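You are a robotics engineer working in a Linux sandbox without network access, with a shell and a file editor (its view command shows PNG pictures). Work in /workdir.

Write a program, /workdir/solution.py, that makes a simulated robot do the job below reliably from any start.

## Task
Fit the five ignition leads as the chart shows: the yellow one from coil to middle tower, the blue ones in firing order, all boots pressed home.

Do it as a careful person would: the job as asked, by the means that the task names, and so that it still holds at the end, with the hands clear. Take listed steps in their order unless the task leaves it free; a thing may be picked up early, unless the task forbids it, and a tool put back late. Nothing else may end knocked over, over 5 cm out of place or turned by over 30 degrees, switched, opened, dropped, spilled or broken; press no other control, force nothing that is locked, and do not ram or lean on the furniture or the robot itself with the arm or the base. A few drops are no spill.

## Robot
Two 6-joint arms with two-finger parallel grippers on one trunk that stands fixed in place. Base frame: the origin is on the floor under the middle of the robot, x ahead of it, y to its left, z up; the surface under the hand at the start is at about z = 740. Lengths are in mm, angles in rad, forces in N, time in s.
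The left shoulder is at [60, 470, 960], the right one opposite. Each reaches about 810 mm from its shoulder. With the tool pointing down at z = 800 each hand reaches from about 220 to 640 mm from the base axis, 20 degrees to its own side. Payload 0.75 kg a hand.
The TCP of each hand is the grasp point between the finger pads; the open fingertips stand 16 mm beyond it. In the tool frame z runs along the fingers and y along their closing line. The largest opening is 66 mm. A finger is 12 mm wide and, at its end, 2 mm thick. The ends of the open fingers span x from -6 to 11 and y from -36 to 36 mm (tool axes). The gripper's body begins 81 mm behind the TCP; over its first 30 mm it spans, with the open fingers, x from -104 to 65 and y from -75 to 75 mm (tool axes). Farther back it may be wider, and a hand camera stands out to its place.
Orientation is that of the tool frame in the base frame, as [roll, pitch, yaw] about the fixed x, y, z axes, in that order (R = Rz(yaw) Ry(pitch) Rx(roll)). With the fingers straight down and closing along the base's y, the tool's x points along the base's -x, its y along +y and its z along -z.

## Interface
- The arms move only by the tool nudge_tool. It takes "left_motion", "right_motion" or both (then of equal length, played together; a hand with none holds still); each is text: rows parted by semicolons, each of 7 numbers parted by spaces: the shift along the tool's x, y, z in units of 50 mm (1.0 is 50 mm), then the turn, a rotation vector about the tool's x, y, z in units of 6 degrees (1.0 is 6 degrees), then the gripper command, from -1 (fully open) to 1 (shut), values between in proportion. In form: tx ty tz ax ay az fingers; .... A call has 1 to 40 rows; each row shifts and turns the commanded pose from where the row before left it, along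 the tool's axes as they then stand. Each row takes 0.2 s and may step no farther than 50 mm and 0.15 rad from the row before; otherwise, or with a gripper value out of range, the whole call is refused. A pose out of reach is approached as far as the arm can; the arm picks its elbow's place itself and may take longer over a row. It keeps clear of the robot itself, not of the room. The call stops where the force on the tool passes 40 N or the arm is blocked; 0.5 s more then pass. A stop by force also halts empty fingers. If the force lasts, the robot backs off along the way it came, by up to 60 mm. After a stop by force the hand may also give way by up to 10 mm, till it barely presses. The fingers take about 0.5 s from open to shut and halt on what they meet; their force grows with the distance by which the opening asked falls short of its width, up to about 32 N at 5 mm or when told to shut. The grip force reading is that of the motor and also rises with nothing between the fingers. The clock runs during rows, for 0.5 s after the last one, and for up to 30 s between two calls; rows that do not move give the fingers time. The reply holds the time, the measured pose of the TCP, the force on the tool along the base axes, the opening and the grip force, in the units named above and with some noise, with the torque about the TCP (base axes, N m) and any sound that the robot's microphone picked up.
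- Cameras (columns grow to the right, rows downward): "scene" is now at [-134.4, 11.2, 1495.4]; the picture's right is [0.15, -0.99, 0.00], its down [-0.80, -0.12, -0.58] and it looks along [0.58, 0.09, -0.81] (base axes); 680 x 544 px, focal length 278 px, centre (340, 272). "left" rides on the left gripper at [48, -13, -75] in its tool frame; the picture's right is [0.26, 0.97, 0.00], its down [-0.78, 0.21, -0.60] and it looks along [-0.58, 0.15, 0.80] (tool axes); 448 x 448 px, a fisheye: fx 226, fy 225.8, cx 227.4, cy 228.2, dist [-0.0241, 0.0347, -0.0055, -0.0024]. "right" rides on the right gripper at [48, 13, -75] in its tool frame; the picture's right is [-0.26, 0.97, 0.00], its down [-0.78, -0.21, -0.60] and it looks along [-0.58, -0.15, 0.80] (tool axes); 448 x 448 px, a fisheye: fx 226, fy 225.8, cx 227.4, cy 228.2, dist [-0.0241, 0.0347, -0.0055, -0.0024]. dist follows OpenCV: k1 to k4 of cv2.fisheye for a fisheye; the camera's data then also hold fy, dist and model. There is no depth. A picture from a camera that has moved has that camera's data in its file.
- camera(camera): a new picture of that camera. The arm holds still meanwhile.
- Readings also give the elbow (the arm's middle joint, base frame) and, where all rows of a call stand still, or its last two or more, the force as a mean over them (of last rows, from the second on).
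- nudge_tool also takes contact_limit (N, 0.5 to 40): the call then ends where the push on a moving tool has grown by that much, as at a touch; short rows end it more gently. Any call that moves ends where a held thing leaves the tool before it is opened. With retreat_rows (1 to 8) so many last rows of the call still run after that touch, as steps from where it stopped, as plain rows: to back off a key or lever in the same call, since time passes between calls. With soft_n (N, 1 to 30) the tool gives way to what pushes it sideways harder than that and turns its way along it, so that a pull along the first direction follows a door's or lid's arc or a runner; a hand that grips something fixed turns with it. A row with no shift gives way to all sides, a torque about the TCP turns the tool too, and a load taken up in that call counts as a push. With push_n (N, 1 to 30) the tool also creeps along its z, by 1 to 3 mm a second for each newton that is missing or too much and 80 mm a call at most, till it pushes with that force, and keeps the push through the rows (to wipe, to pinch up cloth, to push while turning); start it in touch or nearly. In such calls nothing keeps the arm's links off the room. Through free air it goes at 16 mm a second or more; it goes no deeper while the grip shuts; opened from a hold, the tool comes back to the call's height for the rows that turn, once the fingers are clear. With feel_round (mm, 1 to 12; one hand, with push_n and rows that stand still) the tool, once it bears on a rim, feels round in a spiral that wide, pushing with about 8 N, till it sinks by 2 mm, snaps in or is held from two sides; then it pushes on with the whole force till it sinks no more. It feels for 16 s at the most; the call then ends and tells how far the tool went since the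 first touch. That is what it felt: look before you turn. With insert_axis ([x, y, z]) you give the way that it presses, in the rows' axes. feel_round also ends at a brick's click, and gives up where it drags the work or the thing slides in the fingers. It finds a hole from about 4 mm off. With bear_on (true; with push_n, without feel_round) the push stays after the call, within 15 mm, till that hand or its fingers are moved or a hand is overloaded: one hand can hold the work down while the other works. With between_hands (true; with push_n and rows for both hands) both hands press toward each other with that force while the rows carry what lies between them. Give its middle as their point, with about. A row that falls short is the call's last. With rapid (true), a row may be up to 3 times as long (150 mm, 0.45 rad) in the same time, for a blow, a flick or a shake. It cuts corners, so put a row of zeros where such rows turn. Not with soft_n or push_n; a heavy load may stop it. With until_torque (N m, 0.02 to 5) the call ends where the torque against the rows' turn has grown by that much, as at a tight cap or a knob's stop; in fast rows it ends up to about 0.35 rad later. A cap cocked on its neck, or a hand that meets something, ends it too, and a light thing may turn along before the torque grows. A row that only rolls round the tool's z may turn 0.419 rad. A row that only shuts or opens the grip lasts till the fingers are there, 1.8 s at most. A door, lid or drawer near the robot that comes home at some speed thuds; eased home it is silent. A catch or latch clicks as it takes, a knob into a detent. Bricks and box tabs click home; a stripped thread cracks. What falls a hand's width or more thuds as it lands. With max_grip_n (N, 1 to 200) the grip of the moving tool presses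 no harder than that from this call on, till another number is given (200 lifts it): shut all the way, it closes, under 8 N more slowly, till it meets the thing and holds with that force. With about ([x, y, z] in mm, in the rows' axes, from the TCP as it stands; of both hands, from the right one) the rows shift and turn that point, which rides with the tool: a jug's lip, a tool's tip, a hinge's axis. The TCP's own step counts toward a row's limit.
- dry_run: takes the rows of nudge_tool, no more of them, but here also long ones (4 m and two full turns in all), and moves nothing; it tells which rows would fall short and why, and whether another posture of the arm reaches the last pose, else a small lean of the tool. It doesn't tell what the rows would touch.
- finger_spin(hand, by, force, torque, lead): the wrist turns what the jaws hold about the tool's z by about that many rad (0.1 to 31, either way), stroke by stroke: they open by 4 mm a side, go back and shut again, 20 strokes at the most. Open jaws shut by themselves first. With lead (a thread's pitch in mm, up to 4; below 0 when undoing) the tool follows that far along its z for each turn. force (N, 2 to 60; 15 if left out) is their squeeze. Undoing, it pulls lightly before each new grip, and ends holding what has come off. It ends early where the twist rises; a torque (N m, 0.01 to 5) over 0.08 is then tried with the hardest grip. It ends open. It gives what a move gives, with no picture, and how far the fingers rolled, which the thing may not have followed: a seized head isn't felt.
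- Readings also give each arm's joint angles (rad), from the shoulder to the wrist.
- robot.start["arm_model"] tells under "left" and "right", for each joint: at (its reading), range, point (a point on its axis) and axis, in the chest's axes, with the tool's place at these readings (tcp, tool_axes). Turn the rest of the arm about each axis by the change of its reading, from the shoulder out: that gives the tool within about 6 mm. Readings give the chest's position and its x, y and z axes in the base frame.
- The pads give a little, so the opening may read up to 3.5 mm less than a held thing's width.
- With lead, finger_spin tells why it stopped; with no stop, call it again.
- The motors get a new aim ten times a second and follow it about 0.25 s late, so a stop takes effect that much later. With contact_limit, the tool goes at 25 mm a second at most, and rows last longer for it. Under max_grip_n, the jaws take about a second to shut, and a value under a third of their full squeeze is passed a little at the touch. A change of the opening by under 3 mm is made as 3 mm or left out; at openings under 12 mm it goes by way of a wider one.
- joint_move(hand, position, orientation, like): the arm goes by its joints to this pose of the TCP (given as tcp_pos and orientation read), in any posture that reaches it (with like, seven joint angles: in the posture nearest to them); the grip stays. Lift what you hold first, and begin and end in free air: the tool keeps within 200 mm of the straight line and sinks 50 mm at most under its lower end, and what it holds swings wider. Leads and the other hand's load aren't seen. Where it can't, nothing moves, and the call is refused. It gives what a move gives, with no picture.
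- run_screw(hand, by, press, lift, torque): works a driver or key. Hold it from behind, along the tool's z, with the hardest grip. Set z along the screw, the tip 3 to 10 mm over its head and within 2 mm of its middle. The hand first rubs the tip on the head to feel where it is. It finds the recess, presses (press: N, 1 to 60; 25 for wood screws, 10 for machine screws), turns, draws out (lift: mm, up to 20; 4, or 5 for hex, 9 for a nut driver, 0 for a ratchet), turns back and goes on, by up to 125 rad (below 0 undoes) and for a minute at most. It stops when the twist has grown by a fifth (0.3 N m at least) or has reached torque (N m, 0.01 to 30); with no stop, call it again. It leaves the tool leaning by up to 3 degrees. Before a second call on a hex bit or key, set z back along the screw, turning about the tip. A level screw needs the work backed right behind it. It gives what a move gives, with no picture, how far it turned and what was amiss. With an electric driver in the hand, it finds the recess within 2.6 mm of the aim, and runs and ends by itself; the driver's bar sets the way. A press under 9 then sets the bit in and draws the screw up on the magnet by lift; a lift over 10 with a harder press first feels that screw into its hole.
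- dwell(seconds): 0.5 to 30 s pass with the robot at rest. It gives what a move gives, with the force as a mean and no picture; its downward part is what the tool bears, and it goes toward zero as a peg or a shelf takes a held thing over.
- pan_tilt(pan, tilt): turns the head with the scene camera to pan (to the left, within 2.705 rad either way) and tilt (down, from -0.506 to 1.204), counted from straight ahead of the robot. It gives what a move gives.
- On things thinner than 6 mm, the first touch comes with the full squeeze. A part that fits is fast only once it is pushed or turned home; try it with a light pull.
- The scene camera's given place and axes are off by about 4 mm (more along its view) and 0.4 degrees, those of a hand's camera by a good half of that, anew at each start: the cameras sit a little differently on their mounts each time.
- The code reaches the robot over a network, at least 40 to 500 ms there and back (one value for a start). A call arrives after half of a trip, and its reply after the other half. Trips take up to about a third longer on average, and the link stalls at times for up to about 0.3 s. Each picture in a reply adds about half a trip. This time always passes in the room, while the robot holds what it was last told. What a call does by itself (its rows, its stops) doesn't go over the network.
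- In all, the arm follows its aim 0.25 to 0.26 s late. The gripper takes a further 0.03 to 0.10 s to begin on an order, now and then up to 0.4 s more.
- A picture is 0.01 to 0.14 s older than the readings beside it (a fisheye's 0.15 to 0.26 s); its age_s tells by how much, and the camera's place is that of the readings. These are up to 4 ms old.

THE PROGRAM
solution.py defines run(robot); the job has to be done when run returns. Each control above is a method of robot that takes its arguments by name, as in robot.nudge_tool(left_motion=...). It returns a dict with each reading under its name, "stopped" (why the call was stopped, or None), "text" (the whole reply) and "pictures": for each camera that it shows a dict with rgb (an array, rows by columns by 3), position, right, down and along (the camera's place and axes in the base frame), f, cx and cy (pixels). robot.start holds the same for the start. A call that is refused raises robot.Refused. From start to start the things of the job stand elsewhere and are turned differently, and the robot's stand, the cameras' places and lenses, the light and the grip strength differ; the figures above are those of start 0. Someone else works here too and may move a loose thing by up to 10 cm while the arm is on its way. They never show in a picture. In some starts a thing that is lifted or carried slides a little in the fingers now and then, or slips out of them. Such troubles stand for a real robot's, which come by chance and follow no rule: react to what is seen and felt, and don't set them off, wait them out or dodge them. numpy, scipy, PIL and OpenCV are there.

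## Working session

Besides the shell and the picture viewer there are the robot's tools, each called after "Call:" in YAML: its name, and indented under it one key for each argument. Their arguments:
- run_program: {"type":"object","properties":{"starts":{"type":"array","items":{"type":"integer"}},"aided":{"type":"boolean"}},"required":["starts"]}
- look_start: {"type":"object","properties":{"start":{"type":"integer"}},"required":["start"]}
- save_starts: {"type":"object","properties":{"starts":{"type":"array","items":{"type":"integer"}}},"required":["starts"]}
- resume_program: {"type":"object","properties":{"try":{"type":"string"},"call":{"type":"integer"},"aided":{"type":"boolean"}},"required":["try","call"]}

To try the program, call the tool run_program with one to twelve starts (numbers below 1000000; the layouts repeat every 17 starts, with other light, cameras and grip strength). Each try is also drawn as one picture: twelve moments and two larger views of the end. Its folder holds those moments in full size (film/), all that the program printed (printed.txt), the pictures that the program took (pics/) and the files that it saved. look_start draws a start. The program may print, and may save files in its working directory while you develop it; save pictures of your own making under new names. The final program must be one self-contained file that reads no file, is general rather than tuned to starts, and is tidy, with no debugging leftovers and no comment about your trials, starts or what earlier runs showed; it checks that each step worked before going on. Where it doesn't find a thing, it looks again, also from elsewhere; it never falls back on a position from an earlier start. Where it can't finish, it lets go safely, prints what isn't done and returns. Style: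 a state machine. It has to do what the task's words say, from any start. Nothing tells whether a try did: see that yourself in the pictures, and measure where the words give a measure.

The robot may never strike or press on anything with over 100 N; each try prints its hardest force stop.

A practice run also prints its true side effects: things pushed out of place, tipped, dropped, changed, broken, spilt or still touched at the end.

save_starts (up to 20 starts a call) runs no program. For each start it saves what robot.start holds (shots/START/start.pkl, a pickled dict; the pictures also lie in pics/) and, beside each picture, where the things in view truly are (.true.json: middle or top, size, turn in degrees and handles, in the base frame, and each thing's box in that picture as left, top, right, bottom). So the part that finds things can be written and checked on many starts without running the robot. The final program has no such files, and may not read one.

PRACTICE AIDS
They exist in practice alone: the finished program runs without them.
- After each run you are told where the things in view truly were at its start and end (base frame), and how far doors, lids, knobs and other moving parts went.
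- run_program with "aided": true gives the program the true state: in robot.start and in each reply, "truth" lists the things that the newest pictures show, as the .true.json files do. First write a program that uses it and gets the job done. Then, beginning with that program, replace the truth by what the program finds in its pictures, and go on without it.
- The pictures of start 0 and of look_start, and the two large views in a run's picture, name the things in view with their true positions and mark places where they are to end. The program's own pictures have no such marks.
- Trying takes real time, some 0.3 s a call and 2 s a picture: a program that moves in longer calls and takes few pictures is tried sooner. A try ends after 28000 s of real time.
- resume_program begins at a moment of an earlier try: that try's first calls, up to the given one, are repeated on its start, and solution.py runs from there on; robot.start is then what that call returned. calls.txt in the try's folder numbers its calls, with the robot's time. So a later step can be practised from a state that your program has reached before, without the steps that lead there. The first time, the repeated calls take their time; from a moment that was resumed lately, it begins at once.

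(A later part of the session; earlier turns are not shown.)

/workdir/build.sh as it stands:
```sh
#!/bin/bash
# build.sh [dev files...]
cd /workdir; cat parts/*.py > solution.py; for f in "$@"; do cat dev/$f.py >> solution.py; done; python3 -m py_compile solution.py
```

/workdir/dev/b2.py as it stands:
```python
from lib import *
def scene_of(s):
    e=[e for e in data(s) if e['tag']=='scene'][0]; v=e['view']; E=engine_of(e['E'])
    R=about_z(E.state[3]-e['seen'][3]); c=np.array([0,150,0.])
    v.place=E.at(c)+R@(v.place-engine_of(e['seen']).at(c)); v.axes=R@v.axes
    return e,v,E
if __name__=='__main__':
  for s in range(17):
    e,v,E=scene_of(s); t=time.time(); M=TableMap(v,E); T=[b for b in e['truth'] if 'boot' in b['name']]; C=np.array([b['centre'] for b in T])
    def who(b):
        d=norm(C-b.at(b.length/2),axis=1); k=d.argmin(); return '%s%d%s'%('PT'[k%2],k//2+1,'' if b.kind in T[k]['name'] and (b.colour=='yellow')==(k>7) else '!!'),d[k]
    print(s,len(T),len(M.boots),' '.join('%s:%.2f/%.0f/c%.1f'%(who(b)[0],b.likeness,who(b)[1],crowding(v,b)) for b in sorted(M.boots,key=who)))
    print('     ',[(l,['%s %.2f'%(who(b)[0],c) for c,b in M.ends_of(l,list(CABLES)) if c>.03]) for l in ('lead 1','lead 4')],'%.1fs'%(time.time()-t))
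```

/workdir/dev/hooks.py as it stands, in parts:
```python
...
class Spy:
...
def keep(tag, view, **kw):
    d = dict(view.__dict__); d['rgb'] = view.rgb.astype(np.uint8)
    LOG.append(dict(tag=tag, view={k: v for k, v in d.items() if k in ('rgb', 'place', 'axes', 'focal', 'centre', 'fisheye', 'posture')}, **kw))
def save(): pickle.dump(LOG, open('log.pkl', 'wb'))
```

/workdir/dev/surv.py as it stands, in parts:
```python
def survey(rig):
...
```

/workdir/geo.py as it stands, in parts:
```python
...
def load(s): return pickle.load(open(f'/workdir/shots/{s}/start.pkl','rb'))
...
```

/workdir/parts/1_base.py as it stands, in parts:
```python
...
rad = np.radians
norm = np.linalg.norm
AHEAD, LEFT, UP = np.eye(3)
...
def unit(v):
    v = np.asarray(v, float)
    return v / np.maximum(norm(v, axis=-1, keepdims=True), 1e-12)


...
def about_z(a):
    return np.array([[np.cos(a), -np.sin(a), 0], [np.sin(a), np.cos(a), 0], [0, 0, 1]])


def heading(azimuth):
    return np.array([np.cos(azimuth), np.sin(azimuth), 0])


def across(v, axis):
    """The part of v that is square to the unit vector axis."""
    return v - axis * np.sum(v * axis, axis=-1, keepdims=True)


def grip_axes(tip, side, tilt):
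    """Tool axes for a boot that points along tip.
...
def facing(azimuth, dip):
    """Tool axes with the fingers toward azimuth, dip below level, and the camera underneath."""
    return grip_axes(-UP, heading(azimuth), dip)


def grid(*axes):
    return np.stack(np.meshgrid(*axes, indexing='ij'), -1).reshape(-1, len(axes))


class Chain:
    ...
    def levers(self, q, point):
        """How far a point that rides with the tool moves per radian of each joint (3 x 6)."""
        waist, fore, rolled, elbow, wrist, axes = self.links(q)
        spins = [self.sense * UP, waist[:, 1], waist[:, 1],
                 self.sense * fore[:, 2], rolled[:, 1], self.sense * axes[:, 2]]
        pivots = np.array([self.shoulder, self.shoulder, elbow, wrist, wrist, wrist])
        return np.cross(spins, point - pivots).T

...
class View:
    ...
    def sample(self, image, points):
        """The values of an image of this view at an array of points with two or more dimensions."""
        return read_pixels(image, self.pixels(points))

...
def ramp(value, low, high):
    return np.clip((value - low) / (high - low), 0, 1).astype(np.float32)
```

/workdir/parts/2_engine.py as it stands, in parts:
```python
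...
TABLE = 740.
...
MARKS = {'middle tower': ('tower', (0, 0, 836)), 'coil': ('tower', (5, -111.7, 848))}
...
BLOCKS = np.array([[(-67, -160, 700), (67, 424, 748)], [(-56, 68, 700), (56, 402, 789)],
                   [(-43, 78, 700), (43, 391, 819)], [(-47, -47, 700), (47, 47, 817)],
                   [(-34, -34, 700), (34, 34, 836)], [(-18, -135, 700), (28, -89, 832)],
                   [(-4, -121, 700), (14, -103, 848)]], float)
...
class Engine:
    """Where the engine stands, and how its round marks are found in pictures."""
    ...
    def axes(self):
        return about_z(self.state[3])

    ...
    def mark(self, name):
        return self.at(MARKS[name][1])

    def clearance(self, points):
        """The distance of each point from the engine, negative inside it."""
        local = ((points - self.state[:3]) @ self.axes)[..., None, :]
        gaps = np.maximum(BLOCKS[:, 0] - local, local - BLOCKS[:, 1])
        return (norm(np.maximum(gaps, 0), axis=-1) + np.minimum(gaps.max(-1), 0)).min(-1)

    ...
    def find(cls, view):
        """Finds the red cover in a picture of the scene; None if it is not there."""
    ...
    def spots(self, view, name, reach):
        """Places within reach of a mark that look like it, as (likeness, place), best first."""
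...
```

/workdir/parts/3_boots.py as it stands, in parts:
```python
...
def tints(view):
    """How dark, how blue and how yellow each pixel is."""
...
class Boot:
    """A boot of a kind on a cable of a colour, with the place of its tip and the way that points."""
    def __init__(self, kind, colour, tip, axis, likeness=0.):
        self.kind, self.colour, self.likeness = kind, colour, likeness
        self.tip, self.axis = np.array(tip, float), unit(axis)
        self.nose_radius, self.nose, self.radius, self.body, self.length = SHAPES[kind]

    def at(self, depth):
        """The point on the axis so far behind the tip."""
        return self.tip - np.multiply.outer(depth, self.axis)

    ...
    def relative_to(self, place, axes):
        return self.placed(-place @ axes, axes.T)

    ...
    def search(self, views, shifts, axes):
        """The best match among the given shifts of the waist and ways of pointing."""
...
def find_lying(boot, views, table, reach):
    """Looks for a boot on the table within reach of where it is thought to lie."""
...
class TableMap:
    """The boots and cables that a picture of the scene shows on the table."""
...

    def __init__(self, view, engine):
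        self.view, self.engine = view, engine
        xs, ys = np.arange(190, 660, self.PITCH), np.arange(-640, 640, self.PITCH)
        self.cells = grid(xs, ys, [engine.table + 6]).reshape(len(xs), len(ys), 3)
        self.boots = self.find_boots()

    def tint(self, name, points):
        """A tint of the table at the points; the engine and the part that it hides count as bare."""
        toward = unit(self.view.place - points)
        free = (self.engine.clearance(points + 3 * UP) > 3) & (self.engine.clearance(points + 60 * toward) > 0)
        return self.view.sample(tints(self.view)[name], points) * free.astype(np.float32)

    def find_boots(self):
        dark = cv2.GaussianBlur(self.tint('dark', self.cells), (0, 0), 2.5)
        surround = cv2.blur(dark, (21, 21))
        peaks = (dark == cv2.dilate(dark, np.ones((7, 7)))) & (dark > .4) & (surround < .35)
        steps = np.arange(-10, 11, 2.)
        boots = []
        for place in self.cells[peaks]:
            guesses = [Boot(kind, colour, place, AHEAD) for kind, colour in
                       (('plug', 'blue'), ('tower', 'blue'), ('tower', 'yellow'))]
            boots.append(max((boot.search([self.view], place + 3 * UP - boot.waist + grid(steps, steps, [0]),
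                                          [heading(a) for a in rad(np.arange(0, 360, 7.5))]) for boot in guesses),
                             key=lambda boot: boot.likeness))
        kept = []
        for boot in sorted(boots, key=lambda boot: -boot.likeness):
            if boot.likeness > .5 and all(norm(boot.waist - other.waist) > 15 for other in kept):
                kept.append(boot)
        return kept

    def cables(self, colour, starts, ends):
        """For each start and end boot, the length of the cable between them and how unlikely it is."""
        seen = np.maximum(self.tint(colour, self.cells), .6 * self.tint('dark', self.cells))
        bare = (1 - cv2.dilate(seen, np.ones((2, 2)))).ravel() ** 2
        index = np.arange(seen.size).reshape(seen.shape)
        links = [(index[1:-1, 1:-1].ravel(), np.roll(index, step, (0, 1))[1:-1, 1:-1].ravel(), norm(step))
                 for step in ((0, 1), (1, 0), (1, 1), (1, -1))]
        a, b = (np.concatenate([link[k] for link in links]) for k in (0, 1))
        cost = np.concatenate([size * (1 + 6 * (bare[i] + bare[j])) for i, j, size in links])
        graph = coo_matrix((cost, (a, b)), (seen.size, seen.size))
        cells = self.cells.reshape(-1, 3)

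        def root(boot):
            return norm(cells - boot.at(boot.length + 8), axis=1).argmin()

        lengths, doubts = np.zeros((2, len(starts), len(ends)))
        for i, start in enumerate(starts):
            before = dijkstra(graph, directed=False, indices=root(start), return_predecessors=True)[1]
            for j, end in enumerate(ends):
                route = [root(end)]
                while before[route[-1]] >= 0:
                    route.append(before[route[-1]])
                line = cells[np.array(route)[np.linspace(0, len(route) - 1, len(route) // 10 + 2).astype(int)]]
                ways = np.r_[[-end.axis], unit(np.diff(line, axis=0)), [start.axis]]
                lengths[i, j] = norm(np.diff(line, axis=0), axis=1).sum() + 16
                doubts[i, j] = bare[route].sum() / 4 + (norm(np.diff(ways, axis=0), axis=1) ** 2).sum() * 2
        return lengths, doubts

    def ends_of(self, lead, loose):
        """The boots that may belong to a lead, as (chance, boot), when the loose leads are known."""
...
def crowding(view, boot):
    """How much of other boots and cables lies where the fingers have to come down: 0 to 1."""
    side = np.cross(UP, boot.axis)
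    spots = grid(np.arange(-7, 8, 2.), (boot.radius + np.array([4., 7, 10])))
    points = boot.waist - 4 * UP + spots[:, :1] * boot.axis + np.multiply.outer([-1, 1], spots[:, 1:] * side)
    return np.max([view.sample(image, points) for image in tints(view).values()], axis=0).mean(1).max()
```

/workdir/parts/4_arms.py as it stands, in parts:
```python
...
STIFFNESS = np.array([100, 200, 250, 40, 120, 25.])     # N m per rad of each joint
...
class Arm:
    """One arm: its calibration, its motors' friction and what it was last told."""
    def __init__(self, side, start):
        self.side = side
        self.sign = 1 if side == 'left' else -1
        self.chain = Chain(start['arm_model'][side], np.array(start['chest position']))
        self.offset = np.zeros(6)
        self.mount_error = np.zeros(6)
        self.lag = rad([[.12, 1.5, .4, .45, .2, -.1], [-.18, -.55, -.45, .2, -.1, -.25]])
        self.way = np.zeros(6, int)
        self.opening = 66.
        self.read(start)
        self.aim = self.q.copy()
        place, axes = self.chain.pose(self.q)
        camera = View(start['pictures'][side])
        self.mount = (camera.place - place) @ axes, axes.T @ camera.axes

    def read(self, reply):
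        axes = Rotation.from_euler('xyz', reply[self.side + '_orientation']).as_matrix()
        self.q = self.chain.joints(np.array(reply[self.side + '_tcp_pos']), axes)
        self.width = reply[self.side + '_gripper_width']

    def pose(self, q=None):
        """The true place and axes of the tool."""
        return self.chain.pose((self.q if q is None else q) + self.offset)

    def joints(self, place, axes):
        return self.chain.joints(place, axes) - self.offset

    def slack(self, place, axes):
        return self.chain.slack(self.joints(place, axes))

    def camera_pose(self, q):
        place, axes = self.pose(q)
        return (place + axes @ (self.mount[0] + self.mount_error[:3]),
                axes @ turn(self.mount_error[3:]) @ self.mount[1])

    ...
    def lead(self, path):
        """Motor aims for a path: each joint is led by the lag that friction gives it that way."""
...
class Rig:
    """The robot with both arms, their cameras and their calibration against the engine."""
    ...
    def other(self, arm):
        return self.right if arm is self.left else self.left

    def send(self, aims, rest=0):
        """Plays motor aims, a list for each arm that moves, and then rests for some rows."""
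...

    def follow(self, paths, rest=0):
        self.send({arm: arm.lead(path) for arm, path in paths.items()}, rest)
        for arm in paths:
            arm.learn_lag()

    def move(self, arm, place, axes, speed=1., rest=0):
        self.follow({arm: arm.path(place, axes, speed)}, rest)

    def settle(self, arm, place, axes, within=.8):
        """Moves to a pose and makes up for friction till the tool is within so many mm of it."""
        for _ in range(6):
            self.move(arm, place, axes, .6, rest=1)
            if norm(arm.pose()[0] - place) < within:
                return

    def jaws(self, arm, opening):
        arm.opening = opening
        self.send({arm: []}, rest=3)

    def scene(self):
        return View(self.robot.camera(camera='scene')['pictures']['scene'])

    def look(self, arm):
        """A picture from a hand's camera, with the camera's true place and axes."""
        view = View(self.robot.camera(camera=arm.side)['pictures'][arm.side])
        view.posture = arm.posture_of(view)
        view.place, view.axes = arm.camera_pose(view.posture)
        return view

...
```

View /workdir/view/a.png

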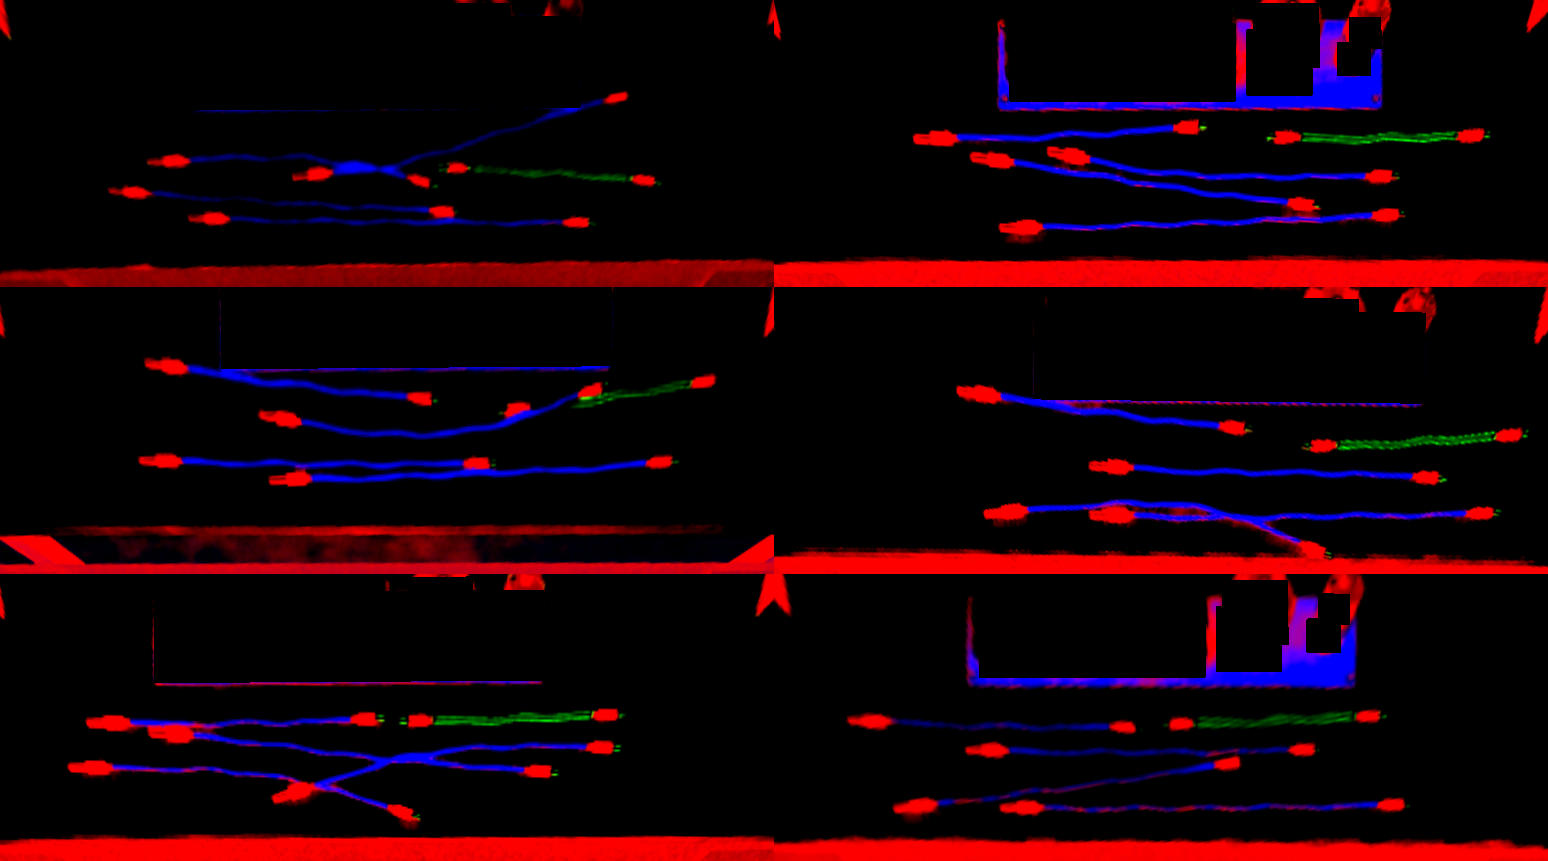

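```bash
cd /workdir && python3 - <<'E'
p='parts/3_boots.py'; s=open(p).read()
s=s.replace("""        self.boots = self.find_boots()
""","""        before = engine.at(grid(np.arange(-250, -80, 10), np.arange(-250, 450, 10), [TABLE]))
        r, g, b = np.moveaxis(view.rgb / np.median(view.sample(view.rgb, before), axis=0), -1, 0).astype(np.float32)
        view.tints = {'dark': ramp(np.maximum(r, b), .68, .3), 'blue': ramp(b - r, .12, .55),
                      'yellow': ramp(g - b, .1, .4)}
        self.boots = self.find_boots()
""")
s=s.replace("free = (self.engine.clearance(points + 3 * UP) > 3) & (self.engine.clearance(points + 60 * toward) > 0)","free = (self.engine.clearance(points - 6 * UP) > 0) & (self.engine.clearance(points + 60 * toward) > 0)")
s=s.replace("(surround < .35)","(dark > surround + .2)")
open(p,'w').write(s)
E
cd dev && python3 b2.py
```

```text
0 10 12 P1:0.90/1/c0.1 P2:0.84/5/c0.1 P3:0.81/1/c0.4 P4:0.88/3/c0.2 P5:0.70/1/c0.3 T1:0.69/6/c0.0 T2:0.74/2/c0.8 T3:0.71/6/c0.1 T3!!:0.51/157/c0.7 T3!!:0.51/339/c0.9 T4:0.72/2/c0.1 T5:0.74/5/c0.2
      [('lead 1', ['P1 1.00', 'T1 1.00']), ('lead 4', ['P4 1.00', 'T4 1.00'])] 3.7s
1 10 11 P1:0.93/6/c0.3 P2:0.94/7/c0.1 P3:0.88/6/c0.4 P4:0.95/4/c0.2 P4:0.50/367/c0.9 P5:0.79/6/c0.1 T1:0.80/10/c0.1 T2:0.79/7/c0.4 T3:0.81/7/c0.1 T4:0.80/5/c0.2 T5:0.80/8/c0.2
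      [('lead 1', ['P1 1.00', 'T1 1.00']), ('lead 4', ['P4 1.00', 'T4 1.00'])] 3.8s
2 10 11 P1:0.90/8/c0.5 P2:0.89/6/c0.0 P3:0.76/10/c1.0 P4:0.93/5/c0.2 P5:0.69/5/c0.2 T1:0.80/6/c0.1 T2:0.68/5/c0.8 T3:0.81/7/c0.1 T4:0.74/4/c0.2 T5:0.73/5/c0.1 T5!!:0.56/217/c0.5
      [('lead 1', ['P1 1.00', 'T1 1.00']), ('lead 4', ['P4 1.00', 'T4 1.00'])] 4.4s
3 10 14 P1:0.93/9/c0.4 P2:0.95/11/c0.1 P2:0.50/223/c0.6 P3:0.95/11/c0.3 P4:0.94/10/c0.2 P4:0.51/281/c0.9 P5:0.61/10/c0.9 T1:0.79/10/c0.3 T1!!:0.55/211/c0.5 T2:0.73/10/c0.7 T3:0.74/8/c0.9 T3!!:0.51/184/c0.7 T4:0.80/10/c0.2 T5:0.74/8/c0.1
      [('lead 1', ['P1 1.00', 'T1 1.00']), ('lead 4', ['P4 1.00', 'T4 1.00'])] 3.8s
4 10 13 P1:0.86/9/c0.8 P2:0.95/8/c0.3 P3:0.92/12/c0.5 P4:0.92/8/c0.2 P4:0.57/183/c0.4 P5:0.79/10/c0.3 T1:0.84/13/c0.1 T2:0.85/12/c0.2 T3:0.85/12/c0.1 T4:0.85/9/c0.2 T5:0.82/11/c0.3 T5!!:0.53/349/c1.0 T5!!:0.51/355/c1.0
      [('lead 1', ['P1 1.00', 'T1 1.00']), ('lead 4', ['P4 1.00', 'T4 1.00'])] 4.5s
5 10 13 P1:0.94/2/c0.3 P2:0.88/3/c0.7 P3:0.83/6/c0.6 P4:0.94/6/c0.2 P4:0.51/348/c0.9 P5:0.77/3/c0.9 T1:0.81/5/c0.1 T2!!:0.67/5/c0.6 T3:0.81/4/c0.2 T4!!:0.69/3/c0.9 T5:0.76/6/c0.1 T5!!:0.60/221/c0.5 T5!!:0.53/224/c0.9
      [('lead 1', ['P1 1.00', 'T1 1.00']), ('lead 4', ['P4 0.33', 'P2 0.33', 'T4!! 0.33'])] 4.4s
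6 10 13 P1:0.92/4/c0.2 P2:0.95/4/c0.4 P3:0.93/6/c0.4 P4:0.93/3/c0.5 P5:0.66/8/c0.3 P5!!:0.54/213/c0.6 T1:0.78/10/c0.4 T2:0.77/6/c0.3 T3:0.75/9/c0.2 T3!!:0.54/243/c0.9 T4:0.75/8/c0.3 T5:0.69/8/c0.2 T5!!:0.50/190/c0.6
      [('lead 1', ['P1 1.00', 'T1 1.00']), ('lead 4', ['P4 1.00', 'T4 1.00'])] 4.2s
7 10 14 P1:0.93/5/c0.7 P2:0.96/3/c0.2 P3:0.93/8/c0.3 P4:0.94/1/c0.2 P5:0.78/12/c0.1 P5!!:0.58/218/c0.7 P5!!:0.62/218/c0.4 T1:0.83/15/c0.1 T2!!:0.71/17/c0.8 T3:0.83/16/c0.3 T4:0.77/9/c0.2 T5:0.78/15/c0.1 T5!!:0.58/168/c0.8 T5!!:0.60/239/c0.6
      [('lead 1', ['P1 1.00', 'T1 1.00']), ('lead 4', ['P4 1.00', 'T4 1.00'])] 3.7s
8 10 15 P1:0.93/4/c0.2 P2:0.95/5/c0.1 P3:0.95/4/c0.2 P4:0.95/3/c0.2 P5:0.76/3/c0.2 P5!!:0.52/226/c0.5 P5!!:0.50/226/c0.7 T1:0.79/4/c0.3 T2:0.82/3/c0.2 T3:0.81/4/c0.3 T3!!:0.58/207/c0.7 T4:0.82/5/c0.4 T5:0.75/6/c0.3 T5!!:0.53/222/c0.5 T5!!:0.52/239/c0.8
      [('lead 1', ['P1 1.00', 'T1 1.00']), ('lead 4', ['P4 1.00', 'T4 1.00'])] 4.4s
9 10 12 P1:0.94/4/c0.2 P2:0.91/2/c0.1 P3:0.93/6/c0.1 P4:0.92/3/c0.2 P4:0.53/265/c0.9 P5:0.75/8/c0.0 T1:0.79/9/c0.2 T2:0.78/7/c0.5 T3:0.78/11/c0.1 T4:0.81/5/c0.2 T5:0.70/10/c0.2 T5!!:0.52/243/c0.5
      [('lead 1', ['P1 1.00', 'T1 1.00']), ('lead 4', ['P4 1.00', 'T4 1.00'])] 3.9s
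10 10 12 P1:0.95/6/c0.2 P2:0.97/5/c0.1 P3:0.94/4/c0.7 P4:0.95/6/c0.3 P4:0.55/273/c0.9 P5:0.77/2/c0.1 T1:0.87/2/c0.1 T2:0.68/3/c0.7 T3:0.85/0/c0.1 T4:0.81/1/c0.1 T5:0.79/2/c0.1 T5!!:0.51/227/c0.6
      [('lead 1', ['P1 1.00', 'T1 1.00']), ('lead 4', ['P4 1.00', 'T4 1.00'])] 4.1s
11 10 11 P1:0.84/8/c0.8 P2:0.97/10/c0.1 P3:0.87/4/c0.7 P4:0.97/9/c0.3 P4:0.54/270/c1.0 P5:0.82/4/c0.3 T1:0.85/3/c0.2 T2:0.81/2/c0.1 T3:0.85/4/c0.3 T4:0.83/3/c0.2 T5:0.85/5/c0.2
      [('lead 1', ['P1 1.00', 'T1 1.00']), ('lead 4', ['P4 1.00', 'T4 1.00'])] 5.0s
12 10 12 P1:0.97/4/c0.1 P2:0.90/4/c0.2 P3:0.94/4/c0.6 P4:0.90/5/c0.2 P5:0.78/5/c0.3 P5!!:0.51/222/c0.5 T1:0.84/4/c0.1 T2:0.84/3/c0.1 T3:0.86/5/c0.1 T4:0.81/4/c0.2 T5:0.81/6/c0.2 T5!!:0.59/228/c0.4
      [('lead 1', ['P1 1.00', 'T1 1.00']), ('lead 4', ['P4 1.00', 'T4 1.00'])] 3.9s
13 10 12 P1:0.83/12/c0.2 P2:0.92/14/c0.2 P2:0.51/234/c1.0 P3:0.90/11/c0.2 P4:0.92/15/c0.4 P5:0.71/9/c0.3 T1:0.77/10/c0.2 T1!!:0.55/184/c1.0 T2!!:0.71/15/c0.9 T3:0.80/9/c0.2 T4:0.74/10/c0.1 T5:0.75/9/c0.4
      [('lead 1', ['P1 1.00', 'T1 1.00']), ('lead 4', ['P4 1.00', 'T4 1.00'])] 4.3s
14 10 11 P1:0.93/4/c0.3 P2:0.95/4/c0.1 P3:0.92/3/c0.2 P4:0.94/5/c0.2 P4:0.51/253/c0.9 P5:0.84/7/c0.2 T1:0.82/11/c0.1 T2:0.82/7/c0.2 T3:0.85/12/c0.2 T4:0.83/4/c0.4 T5:0.80/11/c0.1
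      [('lead 1', ['P1 1.00', 'T1 1.00']), ('lead 4', ['P4 1.00', 'T4 1.00'])] 4.6s
15 10 12 P1:0.89/6/c0.1 P2:0.94/6/c0.1 P3:0.87/6/c0.1 P4:0.88/6/c0.4 P4:0.52/251/c1.0 P4:0.50/297/c0.9 P5:0.73/9/c0.3 T1:0.79/9/c0.0 T2:0.81/8/c0.0 T3:0.80/11/c0.2 T4:0.79/8/c0.4 T5:0.74/10/c0.2
      [('lead 1', ['P1 1.00', 'T1 1.00']), ('lead 4', ['P4 1.00', 'T4 1.00'])] 5.4s
16 10 10 P1:0.94/2/c0.2 P2:0.94/3/c0.1 P3:0.92/2/c0.2 P4:0.85/3/c0.2 P5:0.71/5/c0.2 T1:0.79/10/c0.1 T2:0.72/6/c0.4 T3:0.78/7/c0.1 T4:0.73/4/c0.1 T5:0.75/9/c0.2
      [('lead 1', ['P1 1.00', 'T1 1.00']), ('lead 4', ['P4 1.00', 'T4 1.00'])] 4.3s
```

```bash
cd /workdir && python3 - <<'E'
p='parts/3_boots.py'; s=open(p).read()
a=s.index("    def __init__(self, view, engine):"); b=s.index("    def cables(")
s=s[:a]+'''    def __init__(self, view, engine):
        self.view = view
        before = engine.at(grid(np.arange(-250, -80, 10), np.arange(-250, 450, 10), [TABLE]))
        r, g, b = np.moveaxis(view.rgb / np.median(view.sample(view.rgb, before), axis=0), -1, 0)
        view.tints = {'dark': ramp(np.maximum(r, b), .68, .3), 'blue': ramp(b - r, .12, .55),
                      'yellow': ramp(g - b, .1, .4)}
        xs, ys = np.arange(190, engine.state[0] + 80, self.PITCH), np.arange(-640, 640, self.PITCH)
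        self.cells = grid(xs, ys, [engine.table + 6]).reshape(len(xs), len(ys), 3)
        x, y, _ = np.moveaxis((self.cells - engine.state[:3]) @ engine.axes, -1, 0)
        bare = (x < BLOCKS[0, 0, 0]) | (y > BLOCKS[0, 1, 1] + 5) | (y < BLOCKS[0, 0, 1] - np.maximum(x, 0) - 15)
        self.maps = {name: view.sample(image, self.cells) * bare for name, image in view.tints.items()}
        self.boots = self.find_boots()

    def find_boots(self):
        """What each dark blot may be, the likeliest first."""
        dark = cv2.GaussianBlur(self.maps['dark'], (0, 0), 2.5)
        peaks = (dark == cv2.dilate(dark, np.ones((7, 7)))) & (dark > cv2.blur(dark, (21, 21)) + .25)
        steps = np.arange(-10, 11, 2.)
        boots = []
        for place in self.cells[peaks]:
            readings = []
            for kind, colour in (('plug', 'blue'), ('tower', 'blue'), ('tower', 'yellow')):
                boot = Boot(kind, colour, place, AHEAD)
                boot = boot.search([self.view], place + 3 * UP - boot.waist + grid(steps, steps, [0]),
                                   [heading(a) for a in rad(np.arange(0, 360, 7.5))])
                boot.likeness += .12 * (kind == 'tower')      # from afar the brass hardly shows
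                readings.append(boot)
            best = max(boot.likeness for boot in readings)
            boots += [boot for boot in readings if boot.likeness > max(.62, best - .06)]
        return sorted(boots, key=lambda boot: -boot.likeness)

'''+s[b:]
s=s.replace("np.maximum(self.tint(colour, self.cells), .6 * self.tint('dark', self.cells))","np.maximum(self.maps[colour], .6 * self.maps['dark'])")
open(p,'w').write(s)
E
cd dev && python3 b2.py | cut -c1-260
```

```text
0 10 10 P1:0.90/1/c0.1 P2:0.84/5/c0.1 P3:0.81/1/c0.4 P4:0.88/3/c0.2 P5:0.82/1/c0.3 T1:0.81/6/c0.0 T2:0.86/2/c0.8 T3:0.83/6/c0.1 T4:0.84/2/c0.1 T5:0.86/5/c0.2
      [('lead 1', ['P1 1.00', 'T1 1.00']), ('lead 4', ['P4 1.00', 'T4 1.00'])] 1.6s
1 10 10 P1:0.93/6/c0.3 P2:0.94/7/c0.1 P3:0.88/6/c0.4 P4:0.95/4/c0.2 P5:0.91/6/c0.1 T1:0.92/10/c0.1 T2:0.91/7/c0.4 T3:0.93/7/c0.1 T4:0.92/5/c0.2 T5:0.92/8/c0.2
      [('lead 1', ['P1 1.00', 'T1 1.00']), ('lead 4', ['P4 1.00', 'T4 1.00'])] 1.6s
2 10 11 P1:0.90/8/c0.5 P2:0.89/6/c0.0 P3:0.76/10/c1.0 P3!!:0.77/7/c0.9 P4:0.93/5/c0.2 P5:0.81/5/c0.2 T1:0.92/6/c0.1 T2:0.80/5/c0.8 T3:0.93/7/c0.1 T4:0.86/4/c0.2 T5:0.85/5/c0.1
      [('lead 1', ['P1 1.00', 'T1 1.00']), ('lead 4', ['P4 1.00', 'T4 1.00'])] 2.0s
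3 10 11 P1:0.93/9/c0.4 P2:0.95/11/c0.1 P3:0.95/11/c0.3 P4:0.94/10/c0.2 P5:0.73/10/c0.9 P5!!:0.72/10/c0.8 T1:0.91/10/c0.3 T2:0.85/10/c0.7 T3:0.86/8/c0.9 T4:0.92/10/c0.2 T5:0.86/8/c0.1
      [('lead 1', ['P1 1.00', 'T1 1.00']), ('lead 4', ['P4 1.00', 'T4 1.00'])] 2.9s
4 10 10 P1:0.86/9/c0.8 P2:0.95/8/c0.3 P3:0.92/12/c0.5 P4:0.92/8/c0.2 P5:0.91/10/c0.3 T1:0.96/13/c0.1 T2:0.97/12/c0.2 T3:0.97/12/c0.1 T4:0.97/9/c0.2 T5:0.94/11/c0.3
      [('lead 1', ['P1 1.00', 'T1 1.00']), ('lead 4', ['P4 1.00', 'T4 1.00'])] 2.8s
5 10 10 P1:0.94/2/c0.3 P2:0.88/3/c0.7 P3:0.83/6/c0.6 P4:0.94/6/c0.2 P5:0.89/3/c0.9 T1:0.93/5/c0.1 T2:0.76/3/c0.6 T3:0.93/4/c0.2 T4:0.79/1/c0.8 T5:0.88/6/c0.1
      [('lead 1', ['P1 1.00', 'T1 1.00']), ('lead 4', ['P4 1.00', 'T4 1.00'])] 1.8s
6 10 10 P1:0.92/4/c0.2 P2:0.95/4/c0.4 P3:0.93/6/c0.4 P4:0.93/3/c0.5 P5:0.78/8/c0.3 T1:0.90/10/c0.4 T2:0.89/6/c0.3 T3:0.87/9/c0.2 T4:0.87/8/c0.3 T5:0.81/8/c0.2
      [('lead 1', ['P1 1.00', 'T1 1.00']), ('lead 4', ['P4 1.00', 'T4 1.00'])] 3.0s
7 10 11 P1:0.93/5/c0.7 P2:0.96/3/c0.2 P3:0.93/8/c0.3 P4:0.94/1/c0.2 P5:0.90/12/c0.1 T1:0.95/15/c0.1 T2:0.76/7/c0.8 T2!!:0.71/17/c0.8 T3:0.95/16/c0.3 T4:0.89/9/c0.2 T5:0.90/15/c0.1
      [('lead 1', ['P1 1.00', 'T1 1.00']), ('lead 4', ['P4 1.00', 'T4 1.00'])] 2.2s
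8 10 10 P1:0.93/4/c0.2 P2:0.95/5/c0.1 P3:0.95/4/c0.2 P4:0.95/3/c0.2 P5:0.88/3/c0.2 T1:0.91/4/c0.3 T2:0.94/3/c0.2 T3:0.93/4/c0.3 T4:0.94/5/c0.4 T5:0.87/6/c0.3
      [('lead 1', ['P1 1.00', 'T1 1.00']), ('lead 4', ['P4 1.00', 'T4 1.00'])] 1.6s
9 10 10 P1:0.94/4/c0.2 P2:0.91/2/c0.1 P3:0.93/6/c0.1 P4:0.92/3/c0.2 P5:0.87/8/c0.0 T1:0.91/9/c0.2 T2:0.90/7/c0.5 T3:0.90/11/c0.1 T4:0.93/5/c0.2 T5:0.82/10/c0.2
      [('lead 1', ['P1 1.00', 'T1 1.00']), ('lead 4', ['P4 1.00', 'T4 1.00'])] 1.6s
10 10 10 P1:0.95/6/c0.2 P2:0.97/5/c0.1 P3:0.94/4/c0.7 P4:0.95/6/c0.3 P5:0.89/2/c0.1 T1:0.99/2/c0.1 T2:0.80/3/c0.7 T3:0.97/0/c0.1 T4:0.93/1/c0.1 T5:0.91/2/c0.1
      [('lead 1', ['P1 1.00', 'T1 1.00']), ('lead 4', ['P4 1.00', 'T4 1.00'])] 2.0s
11 10 10 P1:0.84/8/c0.8 P2:0.97/10/c0.1 P3:0.87/4/c0.7 P4:0.97/9/c0.3 P5:0.94/4/c0.3 T1:0.97/3/c0.2 T2:0.93/2/c0.1 T3:0.97/4/c0.3 T4:0.95/3/c0.2 T5:0.97/5/c0.2
      [('lead 1', ['P1 1.00', 'T1 1.00']), ('lead 4', ['P4 1.00', 'T4 1.00'])] 3.0s
12 10 10 P1:0.97/4/c0.1 P2:0.90/4/c0.2 P3:0.94/4/c0.6 P4:0.90/5/c0.2 P5:0.90/5/c0.3 T1:0.96/4/c0.1 T2:0.96/3/c0.1 T3:0.98/5/c0.1 T4:0.93/4/c0.2 T5:0.93/6/c0.2
      [('lead 1', ['P1 1.00', 'T1 1.00']), ('lead 4', ['P4 1.00', 'T4 1.00'])] 2.0s
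13 10 10 P1:0.83/12/c0.2 P2:0.92/14/c0.2 P3:0.90/11/c0.2 P4:0.92/15/c0.4 P5:0.83/9/c0.3 T1:0.89/10/c0.2 T2:0.80/9/c0.6 T3:0.92/9/c0.2 T4:0.86/10/c0.1 T5:0.87/9/c0.4
      [('lead 1', ['P1 1.00', 'T1 1.00']), ('lead 4', ['P4 1.00', 'T4 1.00'])] 3.2s
14 10 10 P1:0.93/4/c0.3 P2:0.95/4/c0.1 P3:0.92/3/c0.2 P4:0.94/5/c0.2 P5:0.96/7/c0.2 T1:0.94/11/c0.1 T2:0.94/7/c0.2 T3:0.97/12/c0.2 T4:0.95/4/c0.4 T5:0.92/11/c0.1
      [('lead 1', ['P1 1.00', 'T1 1.00']), ('lead 4', ['P4 1.00', 'T4 1.00'])] 2.9s
15 10 10 P1:0.89/6/c0.1 P2:0.94/6/c0.1 P3:0.87/6/c0.1 P4:0.88/6/c0.4 P5:0.85/9/c0.3 T1:0.91/9/c0.0 T2:0.93/8/c0.0 T3:0.92/11/c0.2 T4:0.91/8/c0.4 T5:0.86/10/c0.2
      [('lead 1', ['P1 1.00', 'T1 1.00']), ('lead 4', ['P4 1.00', 'T4 1.00'])] 4.1s
16 10 10 P1:0.94/2/c0.2 P2:0.94/3/c0.1 P3:0.92/2/c0.2 P4:0.85/3/c0.2 P5:0.83/5/c0.2 T1:0.91/10/c0.1 T2:0.84/6/c0.4 T3:0.90/7/c0.1 T4:0.85/4/c0.1 T5:0.87/9/c0.2
      [('lead 1', ['P1 1.00', 'T1 1.00']), ('lead 4', ['P4 1.00', 'T4 1.00'])] 2.0s
```

```bash
cd /workdir && cd dev && cat > p1.py <<'E'
from lib import *
st=pickle.load(open('/workdir/shots/0/start.pkl','rb'))
L,R=Arm('left',st),Arm('right',st)
print(np.degrees(L.chain.low),np.degrees(L.chain.high),L.chain.hand,L.chain.upper,L.chain.fore,np.degrees(L.chain.bend))
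def J(a,p,ax): q=a.joints(np.array(p,float),ax); return '%s %.2f'%(np.degrees(q).round().astype(int),a.chain.slack(q))
print('top')
for p in ((380,0,1360),(340,0,1400),(380,-60,1400),(380,0,1250)):
  for az in (-20,10,40): print(p,az,J(R,p,grip_axes(UP,heading(rad(az)),rad(32))))
print('bottom')
for p in ((380,0,850),(380,0,900),(300,0,900)):
  for az in (-60,-30,-10,15): print(p,az,J(L,p,facing(rad(az),rad(34))))
print('insert')
for o in ((533,-27),(527,-128),(568,-234)):
  for n,a in (('plug 1',L),('plug 4',L),('tower 1',R),('tower 4',R),('coil',R)):
    p=np.array([*o,0])+MARKS[n][1]+20*UP
    print(o,n,' | '.join('%d: %s'%(az,J(a,p,facing(rad(az),rad(33)))) for az in ((-35,-15,5,25) if a is L else (-25,-5,15,70))))
E
python3 p1.py
```

```text
[-175. -104.    2. -175. -105. -175.] [175.  70. 178. 175. 126. 175.] 199.71684956457733 305.8912388415203 299.95686356541336 11.22775169774702
top
(380, 0, 1360) -20 [  73   51   11 -120   78 -116] -0.20
(380, 0, 1360) 10 [  71   22   60 -122   61  -81] 0.65
(380, 0, 1360) 40 [  62   10   79 -148   37  -39] 0.44
(340, 0, 1400) -20 [  77   47   11 -121   79 -121] -0.20
(340, 0, 1400) 10 [  76   21   54 -119   62  -90] 0.54
(340, 0, 1400) 40 [  67    7   75 -137   35  -53] 0.41
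(380, -60, 1400) -20 [  71   35   31 -120   78 -111] 0.14
(380, -60, 1400) 10 [  68   11   69 -122   58  -81] 0.81
(380, -60, 1400) 40 [  58    0   84 -149   30  -37] 0.33
(380, 0, 1250) -20 [  73   44   44 -122   91  -93] 0.36
(380, 0, 1250) 10 [  71   23   79 -129   73  -63] 0.80
(380, 0, 1250) 40 [  62   13   96 -157   55  -26] 0.32
bottom
(380, 0, 850) -60 [  54   31  108  161   15 -165] 0.07
(380, 0, 850) -30 [  65   34  102 -101   29  124] 0.31
(380, 0, 850) -10 [ 70  40  90 -77  48 115] 0.53
(380, 0, 850) 15 [ 73  51  66 -60  73 112] 0.33
(380, 0, 900) -60 [  54   24  107  144    9 -148] -0.05
(380, 0, 900) -30 [ 65  27 101 -88  29 110] 0.30
(380, 0, 900) -10 [ 70  34  89 -71  50 107] 0.63
(380, 0, 900) 15 [ 73  47  65 -59  76 107] 0.41
(300, 0, 900) -60 [  64   19  117 -162   12  165] 0.01
(300, 0, 900) -30 [ 76  24 108 -87  37 116] 0.44
(300, 0, 900) -10 [ 80  31  95 -70  56 113] 0.68
(300, 0, 900) 15 [ 81  43  72 -57  81 114] 0.47
insert
(533, -27) plug 1 -35: [   8   26  123  133   32 -153] 0.35 | -15: [  18   25  126 -175   28  177] -0.04 | 5: [  27   26  122 -126   33  149] 0.38 | 25: [ 34  31 112 -92  46 134] 0.60
(533, -27) plug 4 -35: [  40   38   98 -159   13  163] 0.03 | -15: [  47   40   92 -100   27  120] 0.27 | 5: [ 52  46  79 -76  47 111] 0.41 | 25: [ 55  57  58 -62  68 107] 0.23
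(533, -27) tower 1 -25: [ 57  78  11 -57  84  85] -0.20 | -5: [ 56  63  41 -60  57  87] 0.12 | 15: [ 52  52  65 -69  32  88] 0.32 | 70: [ 35  51  66  70  31 -88] 0.33
(533, -27) tower 4 -25: [ 59  59  50 -60  75 103] 0.19 | -5: [ 57  47  74 -71  52 106] 0.40 | 15: [ 53  40  89 -89  31 111] 0.34 | 70: [  34   40   89   90   30 -112] 0.32
(533, -27) coil -25: [ 51  46  74 -65  63 110] 0.42 | -5: [ 48  37  91 -80  43 113] 0.55 | 15: [  42   32  101 -107   24  124] 0.21 | 70: [  22   36   94   85   38 -114] 0.47
(527, -128) plug 1 -35: [  24   28  118  157   24 -165] 0.17 | -15: [  33   29  117 -143   26  156] 0.25 | 5: [  41   32  110 -102   38  134] 0.46 | 25: [ 45  38  97 -77  54 125] 0.55
(527, -128) plug 4 -35: [ 50  48  77 -94  12 102] 0.01 | -15: [ 55  53  67 -74  34  95] 0.30 | 5: [ 59  64  44 -62  59  92] 0.11 | 25: [ 60  80  11 -57  85  88] -0.20
(527, -128) tower 1 -25: [ 52  55  59 -63  67 104] 0.27 | -5: [ 50  44  80 -75  45 107] 0.45 | 15: [ 44  38  92 -98  25 115] 0.23 | 70: [  26   41   86   83   36 -109] 0.43
(527, -128) tower 4 -25: [ 53  42  85 -68  62 118] 0.49 | -5: [ 50  34 100 -86  44 122] 0.56 | 15: [  44   29  111 -116   27  136] 0.28 | 70: [  23   32  104   93   38 -125] 0.47
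(527, -128) coil -25: [ 43  34  98 -76  54 120] 0.63 | -5: [ 39  27 111 -98  36 128] 0.43 | 15: [  31   24  118 -141   22  152] 0.18 | 70: [  10   31  103   82   47 -122] 0.62
(568, -234) plug 1 -35: [  34   39   96  177   11 -178] -0.05 | -15: [  41   41   92 -105   23  122] 0.20 | 5: [ 47  46  80 -79  42 110] 0.42 | 25: [ 50  56  60 -64  64 106] 0.25
(568, -234) plug 4 -35: [ 53  80  11 -26  36  32] -0.20 | -15: [ 58  80  11 -47  51  60] -0.20 | 5: [ 61  80  11 -55  69  77] -0.20 | 25: [ 62  80  11 -57  87  89] -0.20
(568, -234) tower 1 -25: [ 41  45  78 -71  54 110] 0.44 | -5: [ 37  38  93 -89  34 115] 0.40 | 15: [  30   34  101 -129   17  139] 0.09 | 70: [  12   42   84   76   47 -111] 0.49
(568, -234) tower 4 -25: [ 40  35  99 -79  51 123] 0.62 | -5: [  36   29  111 -104   34  132] 0.40 | 15: [  28   26  118 -151   22  160] 0.19 | 70: [   7   34  101   81   49 -123] 0.63
(568, -234) coil -25: [ 28  30 106 -88  42 123] 0.54 | -5: [  22   25  115 -121   26  139] 0.26 | 15: [  13   23  118  175   19 -176] -0.02 | 70: [  -4   36   93   71   59 -119] 0.59
```

```bash
cd /workdir && python3 - <<'E'
p='parts/4_arms.py'; s=open(p).read()
s=s.replace('''        self.opening = 66.
''','''        self.opening = 66.
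        self.held = None        # the boot in the fingers, in the tool's frame
''')
s=s.replace('''    def camera_pose(self, q):''','''    def hull(self, place, axes):
        """Points on the outside of the gripper, short of its fingertips."""
        points = np.r_[grid([-8, 8], [-27, 27], [-35]), grid([-18, 18], [-36, 36], [-65]),
                       grid([-25, 25], [-75, -38, 0, 38, 75], [-81, -111]),
                       grid([53, 77], -13 * self.sign + np.array([-12, 12]), [-68, -92]),
                       grid([-104], [-23, 23], [-90]), grid([-112], [-23, 23], [-118]), grid([-65], [-23, 23], [-100]),
                       grid([-30, 30], [-30, 30], [-160, -215])]
        return place + points @ axes.T

    def camera_pose(self, q):''')
s=s.replace('''    def follow(self, paths, rest=0):
        self.send({arm: arm.lead(path) for arm, path in paths.items()}, rest)
''','''    def follow(self, paths, rest=0):
        """Takes the arms along paths through free air, in step with each other."""
        beats = np.linspace(0, 1, max(map(len, paths.values())) + 1)[1:]
        self.send({arm: arm.lead(np.transpose([np.interp(beats, np.linspace(0, 1, len(path) + 1), joint)
                                               for joint in np.transpose([arm.q, *path])]))
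                   for arm, path in paths.items()}, rest)
''')
s=s.replace('''    def jaws(self, arm, opening):''','''    def nudge(self, arm, place, axes, force=(0, 0, 0)):
        """A short move that may meet something, bearing on it with a force; gives the TCP's place."""
        q = arm.joints(place, axes)
        bend = arm.chain.levers(q + arm.offset, place).T @ force / 1000 / STIFFNESS
        aim = arm.lead([q + bend])[0]
        self.send({arm: [(arm.aim + aim) / 2, aim]}, rest=1)
        return arm.pose()[0]

    def jaws(self, arm, opening):''')
open(p,'w').write(s)
E
cat > dev/x4.py <<'E'
PARK=lambda a:(np.array([300,380*a.sign,1050.]),facing(0,rad(90)))
def truth_near(robot,p):
    B=robot.boots()
    if not B: return None
    b=min(B,key=lambda b:norm(np.array(b['centre'])-p)); return b['centre'],b['yaw'],b['tilt']
def in_tool(arm,view):
    import copy
    v=copy.copy(view); p,a=arm.pose(view.posture); v.place=(view.place-p)@a; v.axes=a.T@view.axes; return v
def pick(rig,arm,boot,tilt):
    T=rig.engine.table
    arm.opening=66
    for h,reach in ((130,30),(60,6)):
        R=grip_axes(unit(across(boot.axis,UP)),-UP,tilt); rig.move(arm,boot.waist+h*UP,R,rest=1); v=rig.look(arm)
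        boot=find_lying(boot,[v],T,reach); print('lying',boot.waist,round(boot.likeness,2),round(crowding(v,boot),2)); keep('lying',v,tip=boot.tip,axis=boot.axis,kind=boot.kind,colour=boot.colour)
    R=grip_axes(unit(across(boot.axis,UP)),-UP,tilt); p=boot.waist-R@[2,0,9.]
    arm.opening=2*boot.radius+16
    rig.move(arm,p+18*UP,R,.6); rig.settle(arm,p+7*UP,R,1.2)
    for d in (4,2,0,-2,-4,-6):
        got=rig.nudge(arm,p+d*UP,R); print(d,got-p,rig.robot.last[arm.side+'_contact_force'])
        if got[2]-p[2]-d>2: break
    rig.jaws(arm,0); print('width',arm.width,rig.robot.last[arm.side+'_contact_force'])
    arm.held=boot.relative_to(*arm.pose()); print('held',arm.held.waist,arm.held.axis)
    rig.move(arm,p+70*UP,R,.5,rest=1); v=rig.look(arm); keep('held',in_tool(arm,v),tip=arm.held.tip,axis=arm.held.axis,kind=boot.kind,colour=boot.colour)
def holding(arm,tip,axis,az):
    h=arm.held; y=np.array([0,1.,0]); own=np.array([h.axis,unit(across(y,h.axis)),np.cross(h.axis,unit(across(y,h.axis)))]).T
    R=grip_axes(axis,heading(az),0)@own.T
    return tip-R@h.tip,R
def run(robot):
    robot=Spy(robot); rig=Rig(robot)
    try: job(robot,rig)
    except Exception:
        import traceback; print(traceback.format_exc())
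    save()
def job(robot,rig):
    rig.follow({a:a.path(*PARK(a)) for a in rig.arms})
    v=rig.scene(); rig.engine=E=Engine.find(v); seen=Engine(0,0,0); seen.state=E.state.copy()
    survey(rig)
    Rz=about_z(E.state[3]-seen.state[3]); c=np.array([0,150,0.]); v.place=E.at(c)+Rz@(v.place-seen.at(c)); v.axes=Rz@v.axes
    M=TableMap(v,E); lead='lead 1'
    boot=[b for c,b in M.ends_of(lead,list(CABLES)) if c>.5 and b.kind=='tower'][0]
    A,B=rig.right,rig.left
    pick(rig,A,boot,rad(32))
    spot=np.array([E.state[0]-165,0,870.]); top=spot+(CABLES[lead]+52+66-43)*UP
    p,R=holding(A,top,UP,rad(15)); rig.move(A,p-150*UP,R); rig.move(A,p,R,.25); keep('scene',rig.scene())
    az=rad(-20); RB=facing(az,rad(33)); rig.move(B,spot-70*heading(az)+20*UP,RB)
    hung=Boot('plug','blue',spot-43*UP,-UP); g=np.arange(-40,41,2.5)
    for k in range(5):
        v=rig.look(B); b=hung.search([v],grid(g,g,np.arange(-25,26,2.5)),[-UP]); l0=b.likeness
        b=b.fit([v],[(0,n,b.tip@n,30) for n in (AHEAD,LEFT)]); print('hung',round(l0,2),round(b.likeness,2),b.waist-spot,b.axis,robot.t,truth_near(robot,b.waist)); keep('hung',v,tip=b.tip,axis=b.axis,kind='plug',colour='blue'); robot.dwell(seconds=2)
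    rig.move(B,b.waist-RB@[2,0,5]-35*heading(az),RB,.6,rest=1); v2=rig.look(B); b2=b.fit([v2]); b=b.fit([v,v2]); print('near',b2.waist-spot,b.waist-spot,b.axis,b.likeness); keep('hung',v2,tip=b.tip,axis=b.axis,kind='plug',colour='blue')
    rig.settle(B,b.waist-RB@[2,0,5],RB,1.); v=rig.look(B); keep('hung',v,tip=b.tip,axis=b.axis,kind='plug',colour='blue')
    rig.jaws(B,0); print('width',B.width); B.held=b.relative_to(*B.pose()); print(B.held.waist,B.held.axis)
    rig.move(A,p-30*UP,R)
    holes={A:'tower 1',B:'plug 1'}; azs={A:rad(-10),B:rad(0)}
    rig.follow({a:a.path(*holding(a,E.mark(holes[a])+[-110,0,70],-UP,azs[a]),.7) for a in (A,B)},rest=1); keep('scene',rig.scene())
    for h in (70,40,15):
        rig.follow({a:a.path(*holding(a,E.mark(holes[a])+[0,0,h],-UP,azs[a]),.7) for a in (A,B)},rest=1)
        for a in (A,B):
            v=rig.look(a); keep('held',in_tool(a,v),tip=a.held.tip,axis=a.held.axis,kind=a.held.kind,colour='blue')
            print(h,a.side,[(round(l,2),pl-E.mark(holes[a])) for l,pl in E.spots(v,holes[a],5)[:1]])
    keep('scene',rig.scene())
E
./build.sh hooks surv x4
```

```text
(no output)
```

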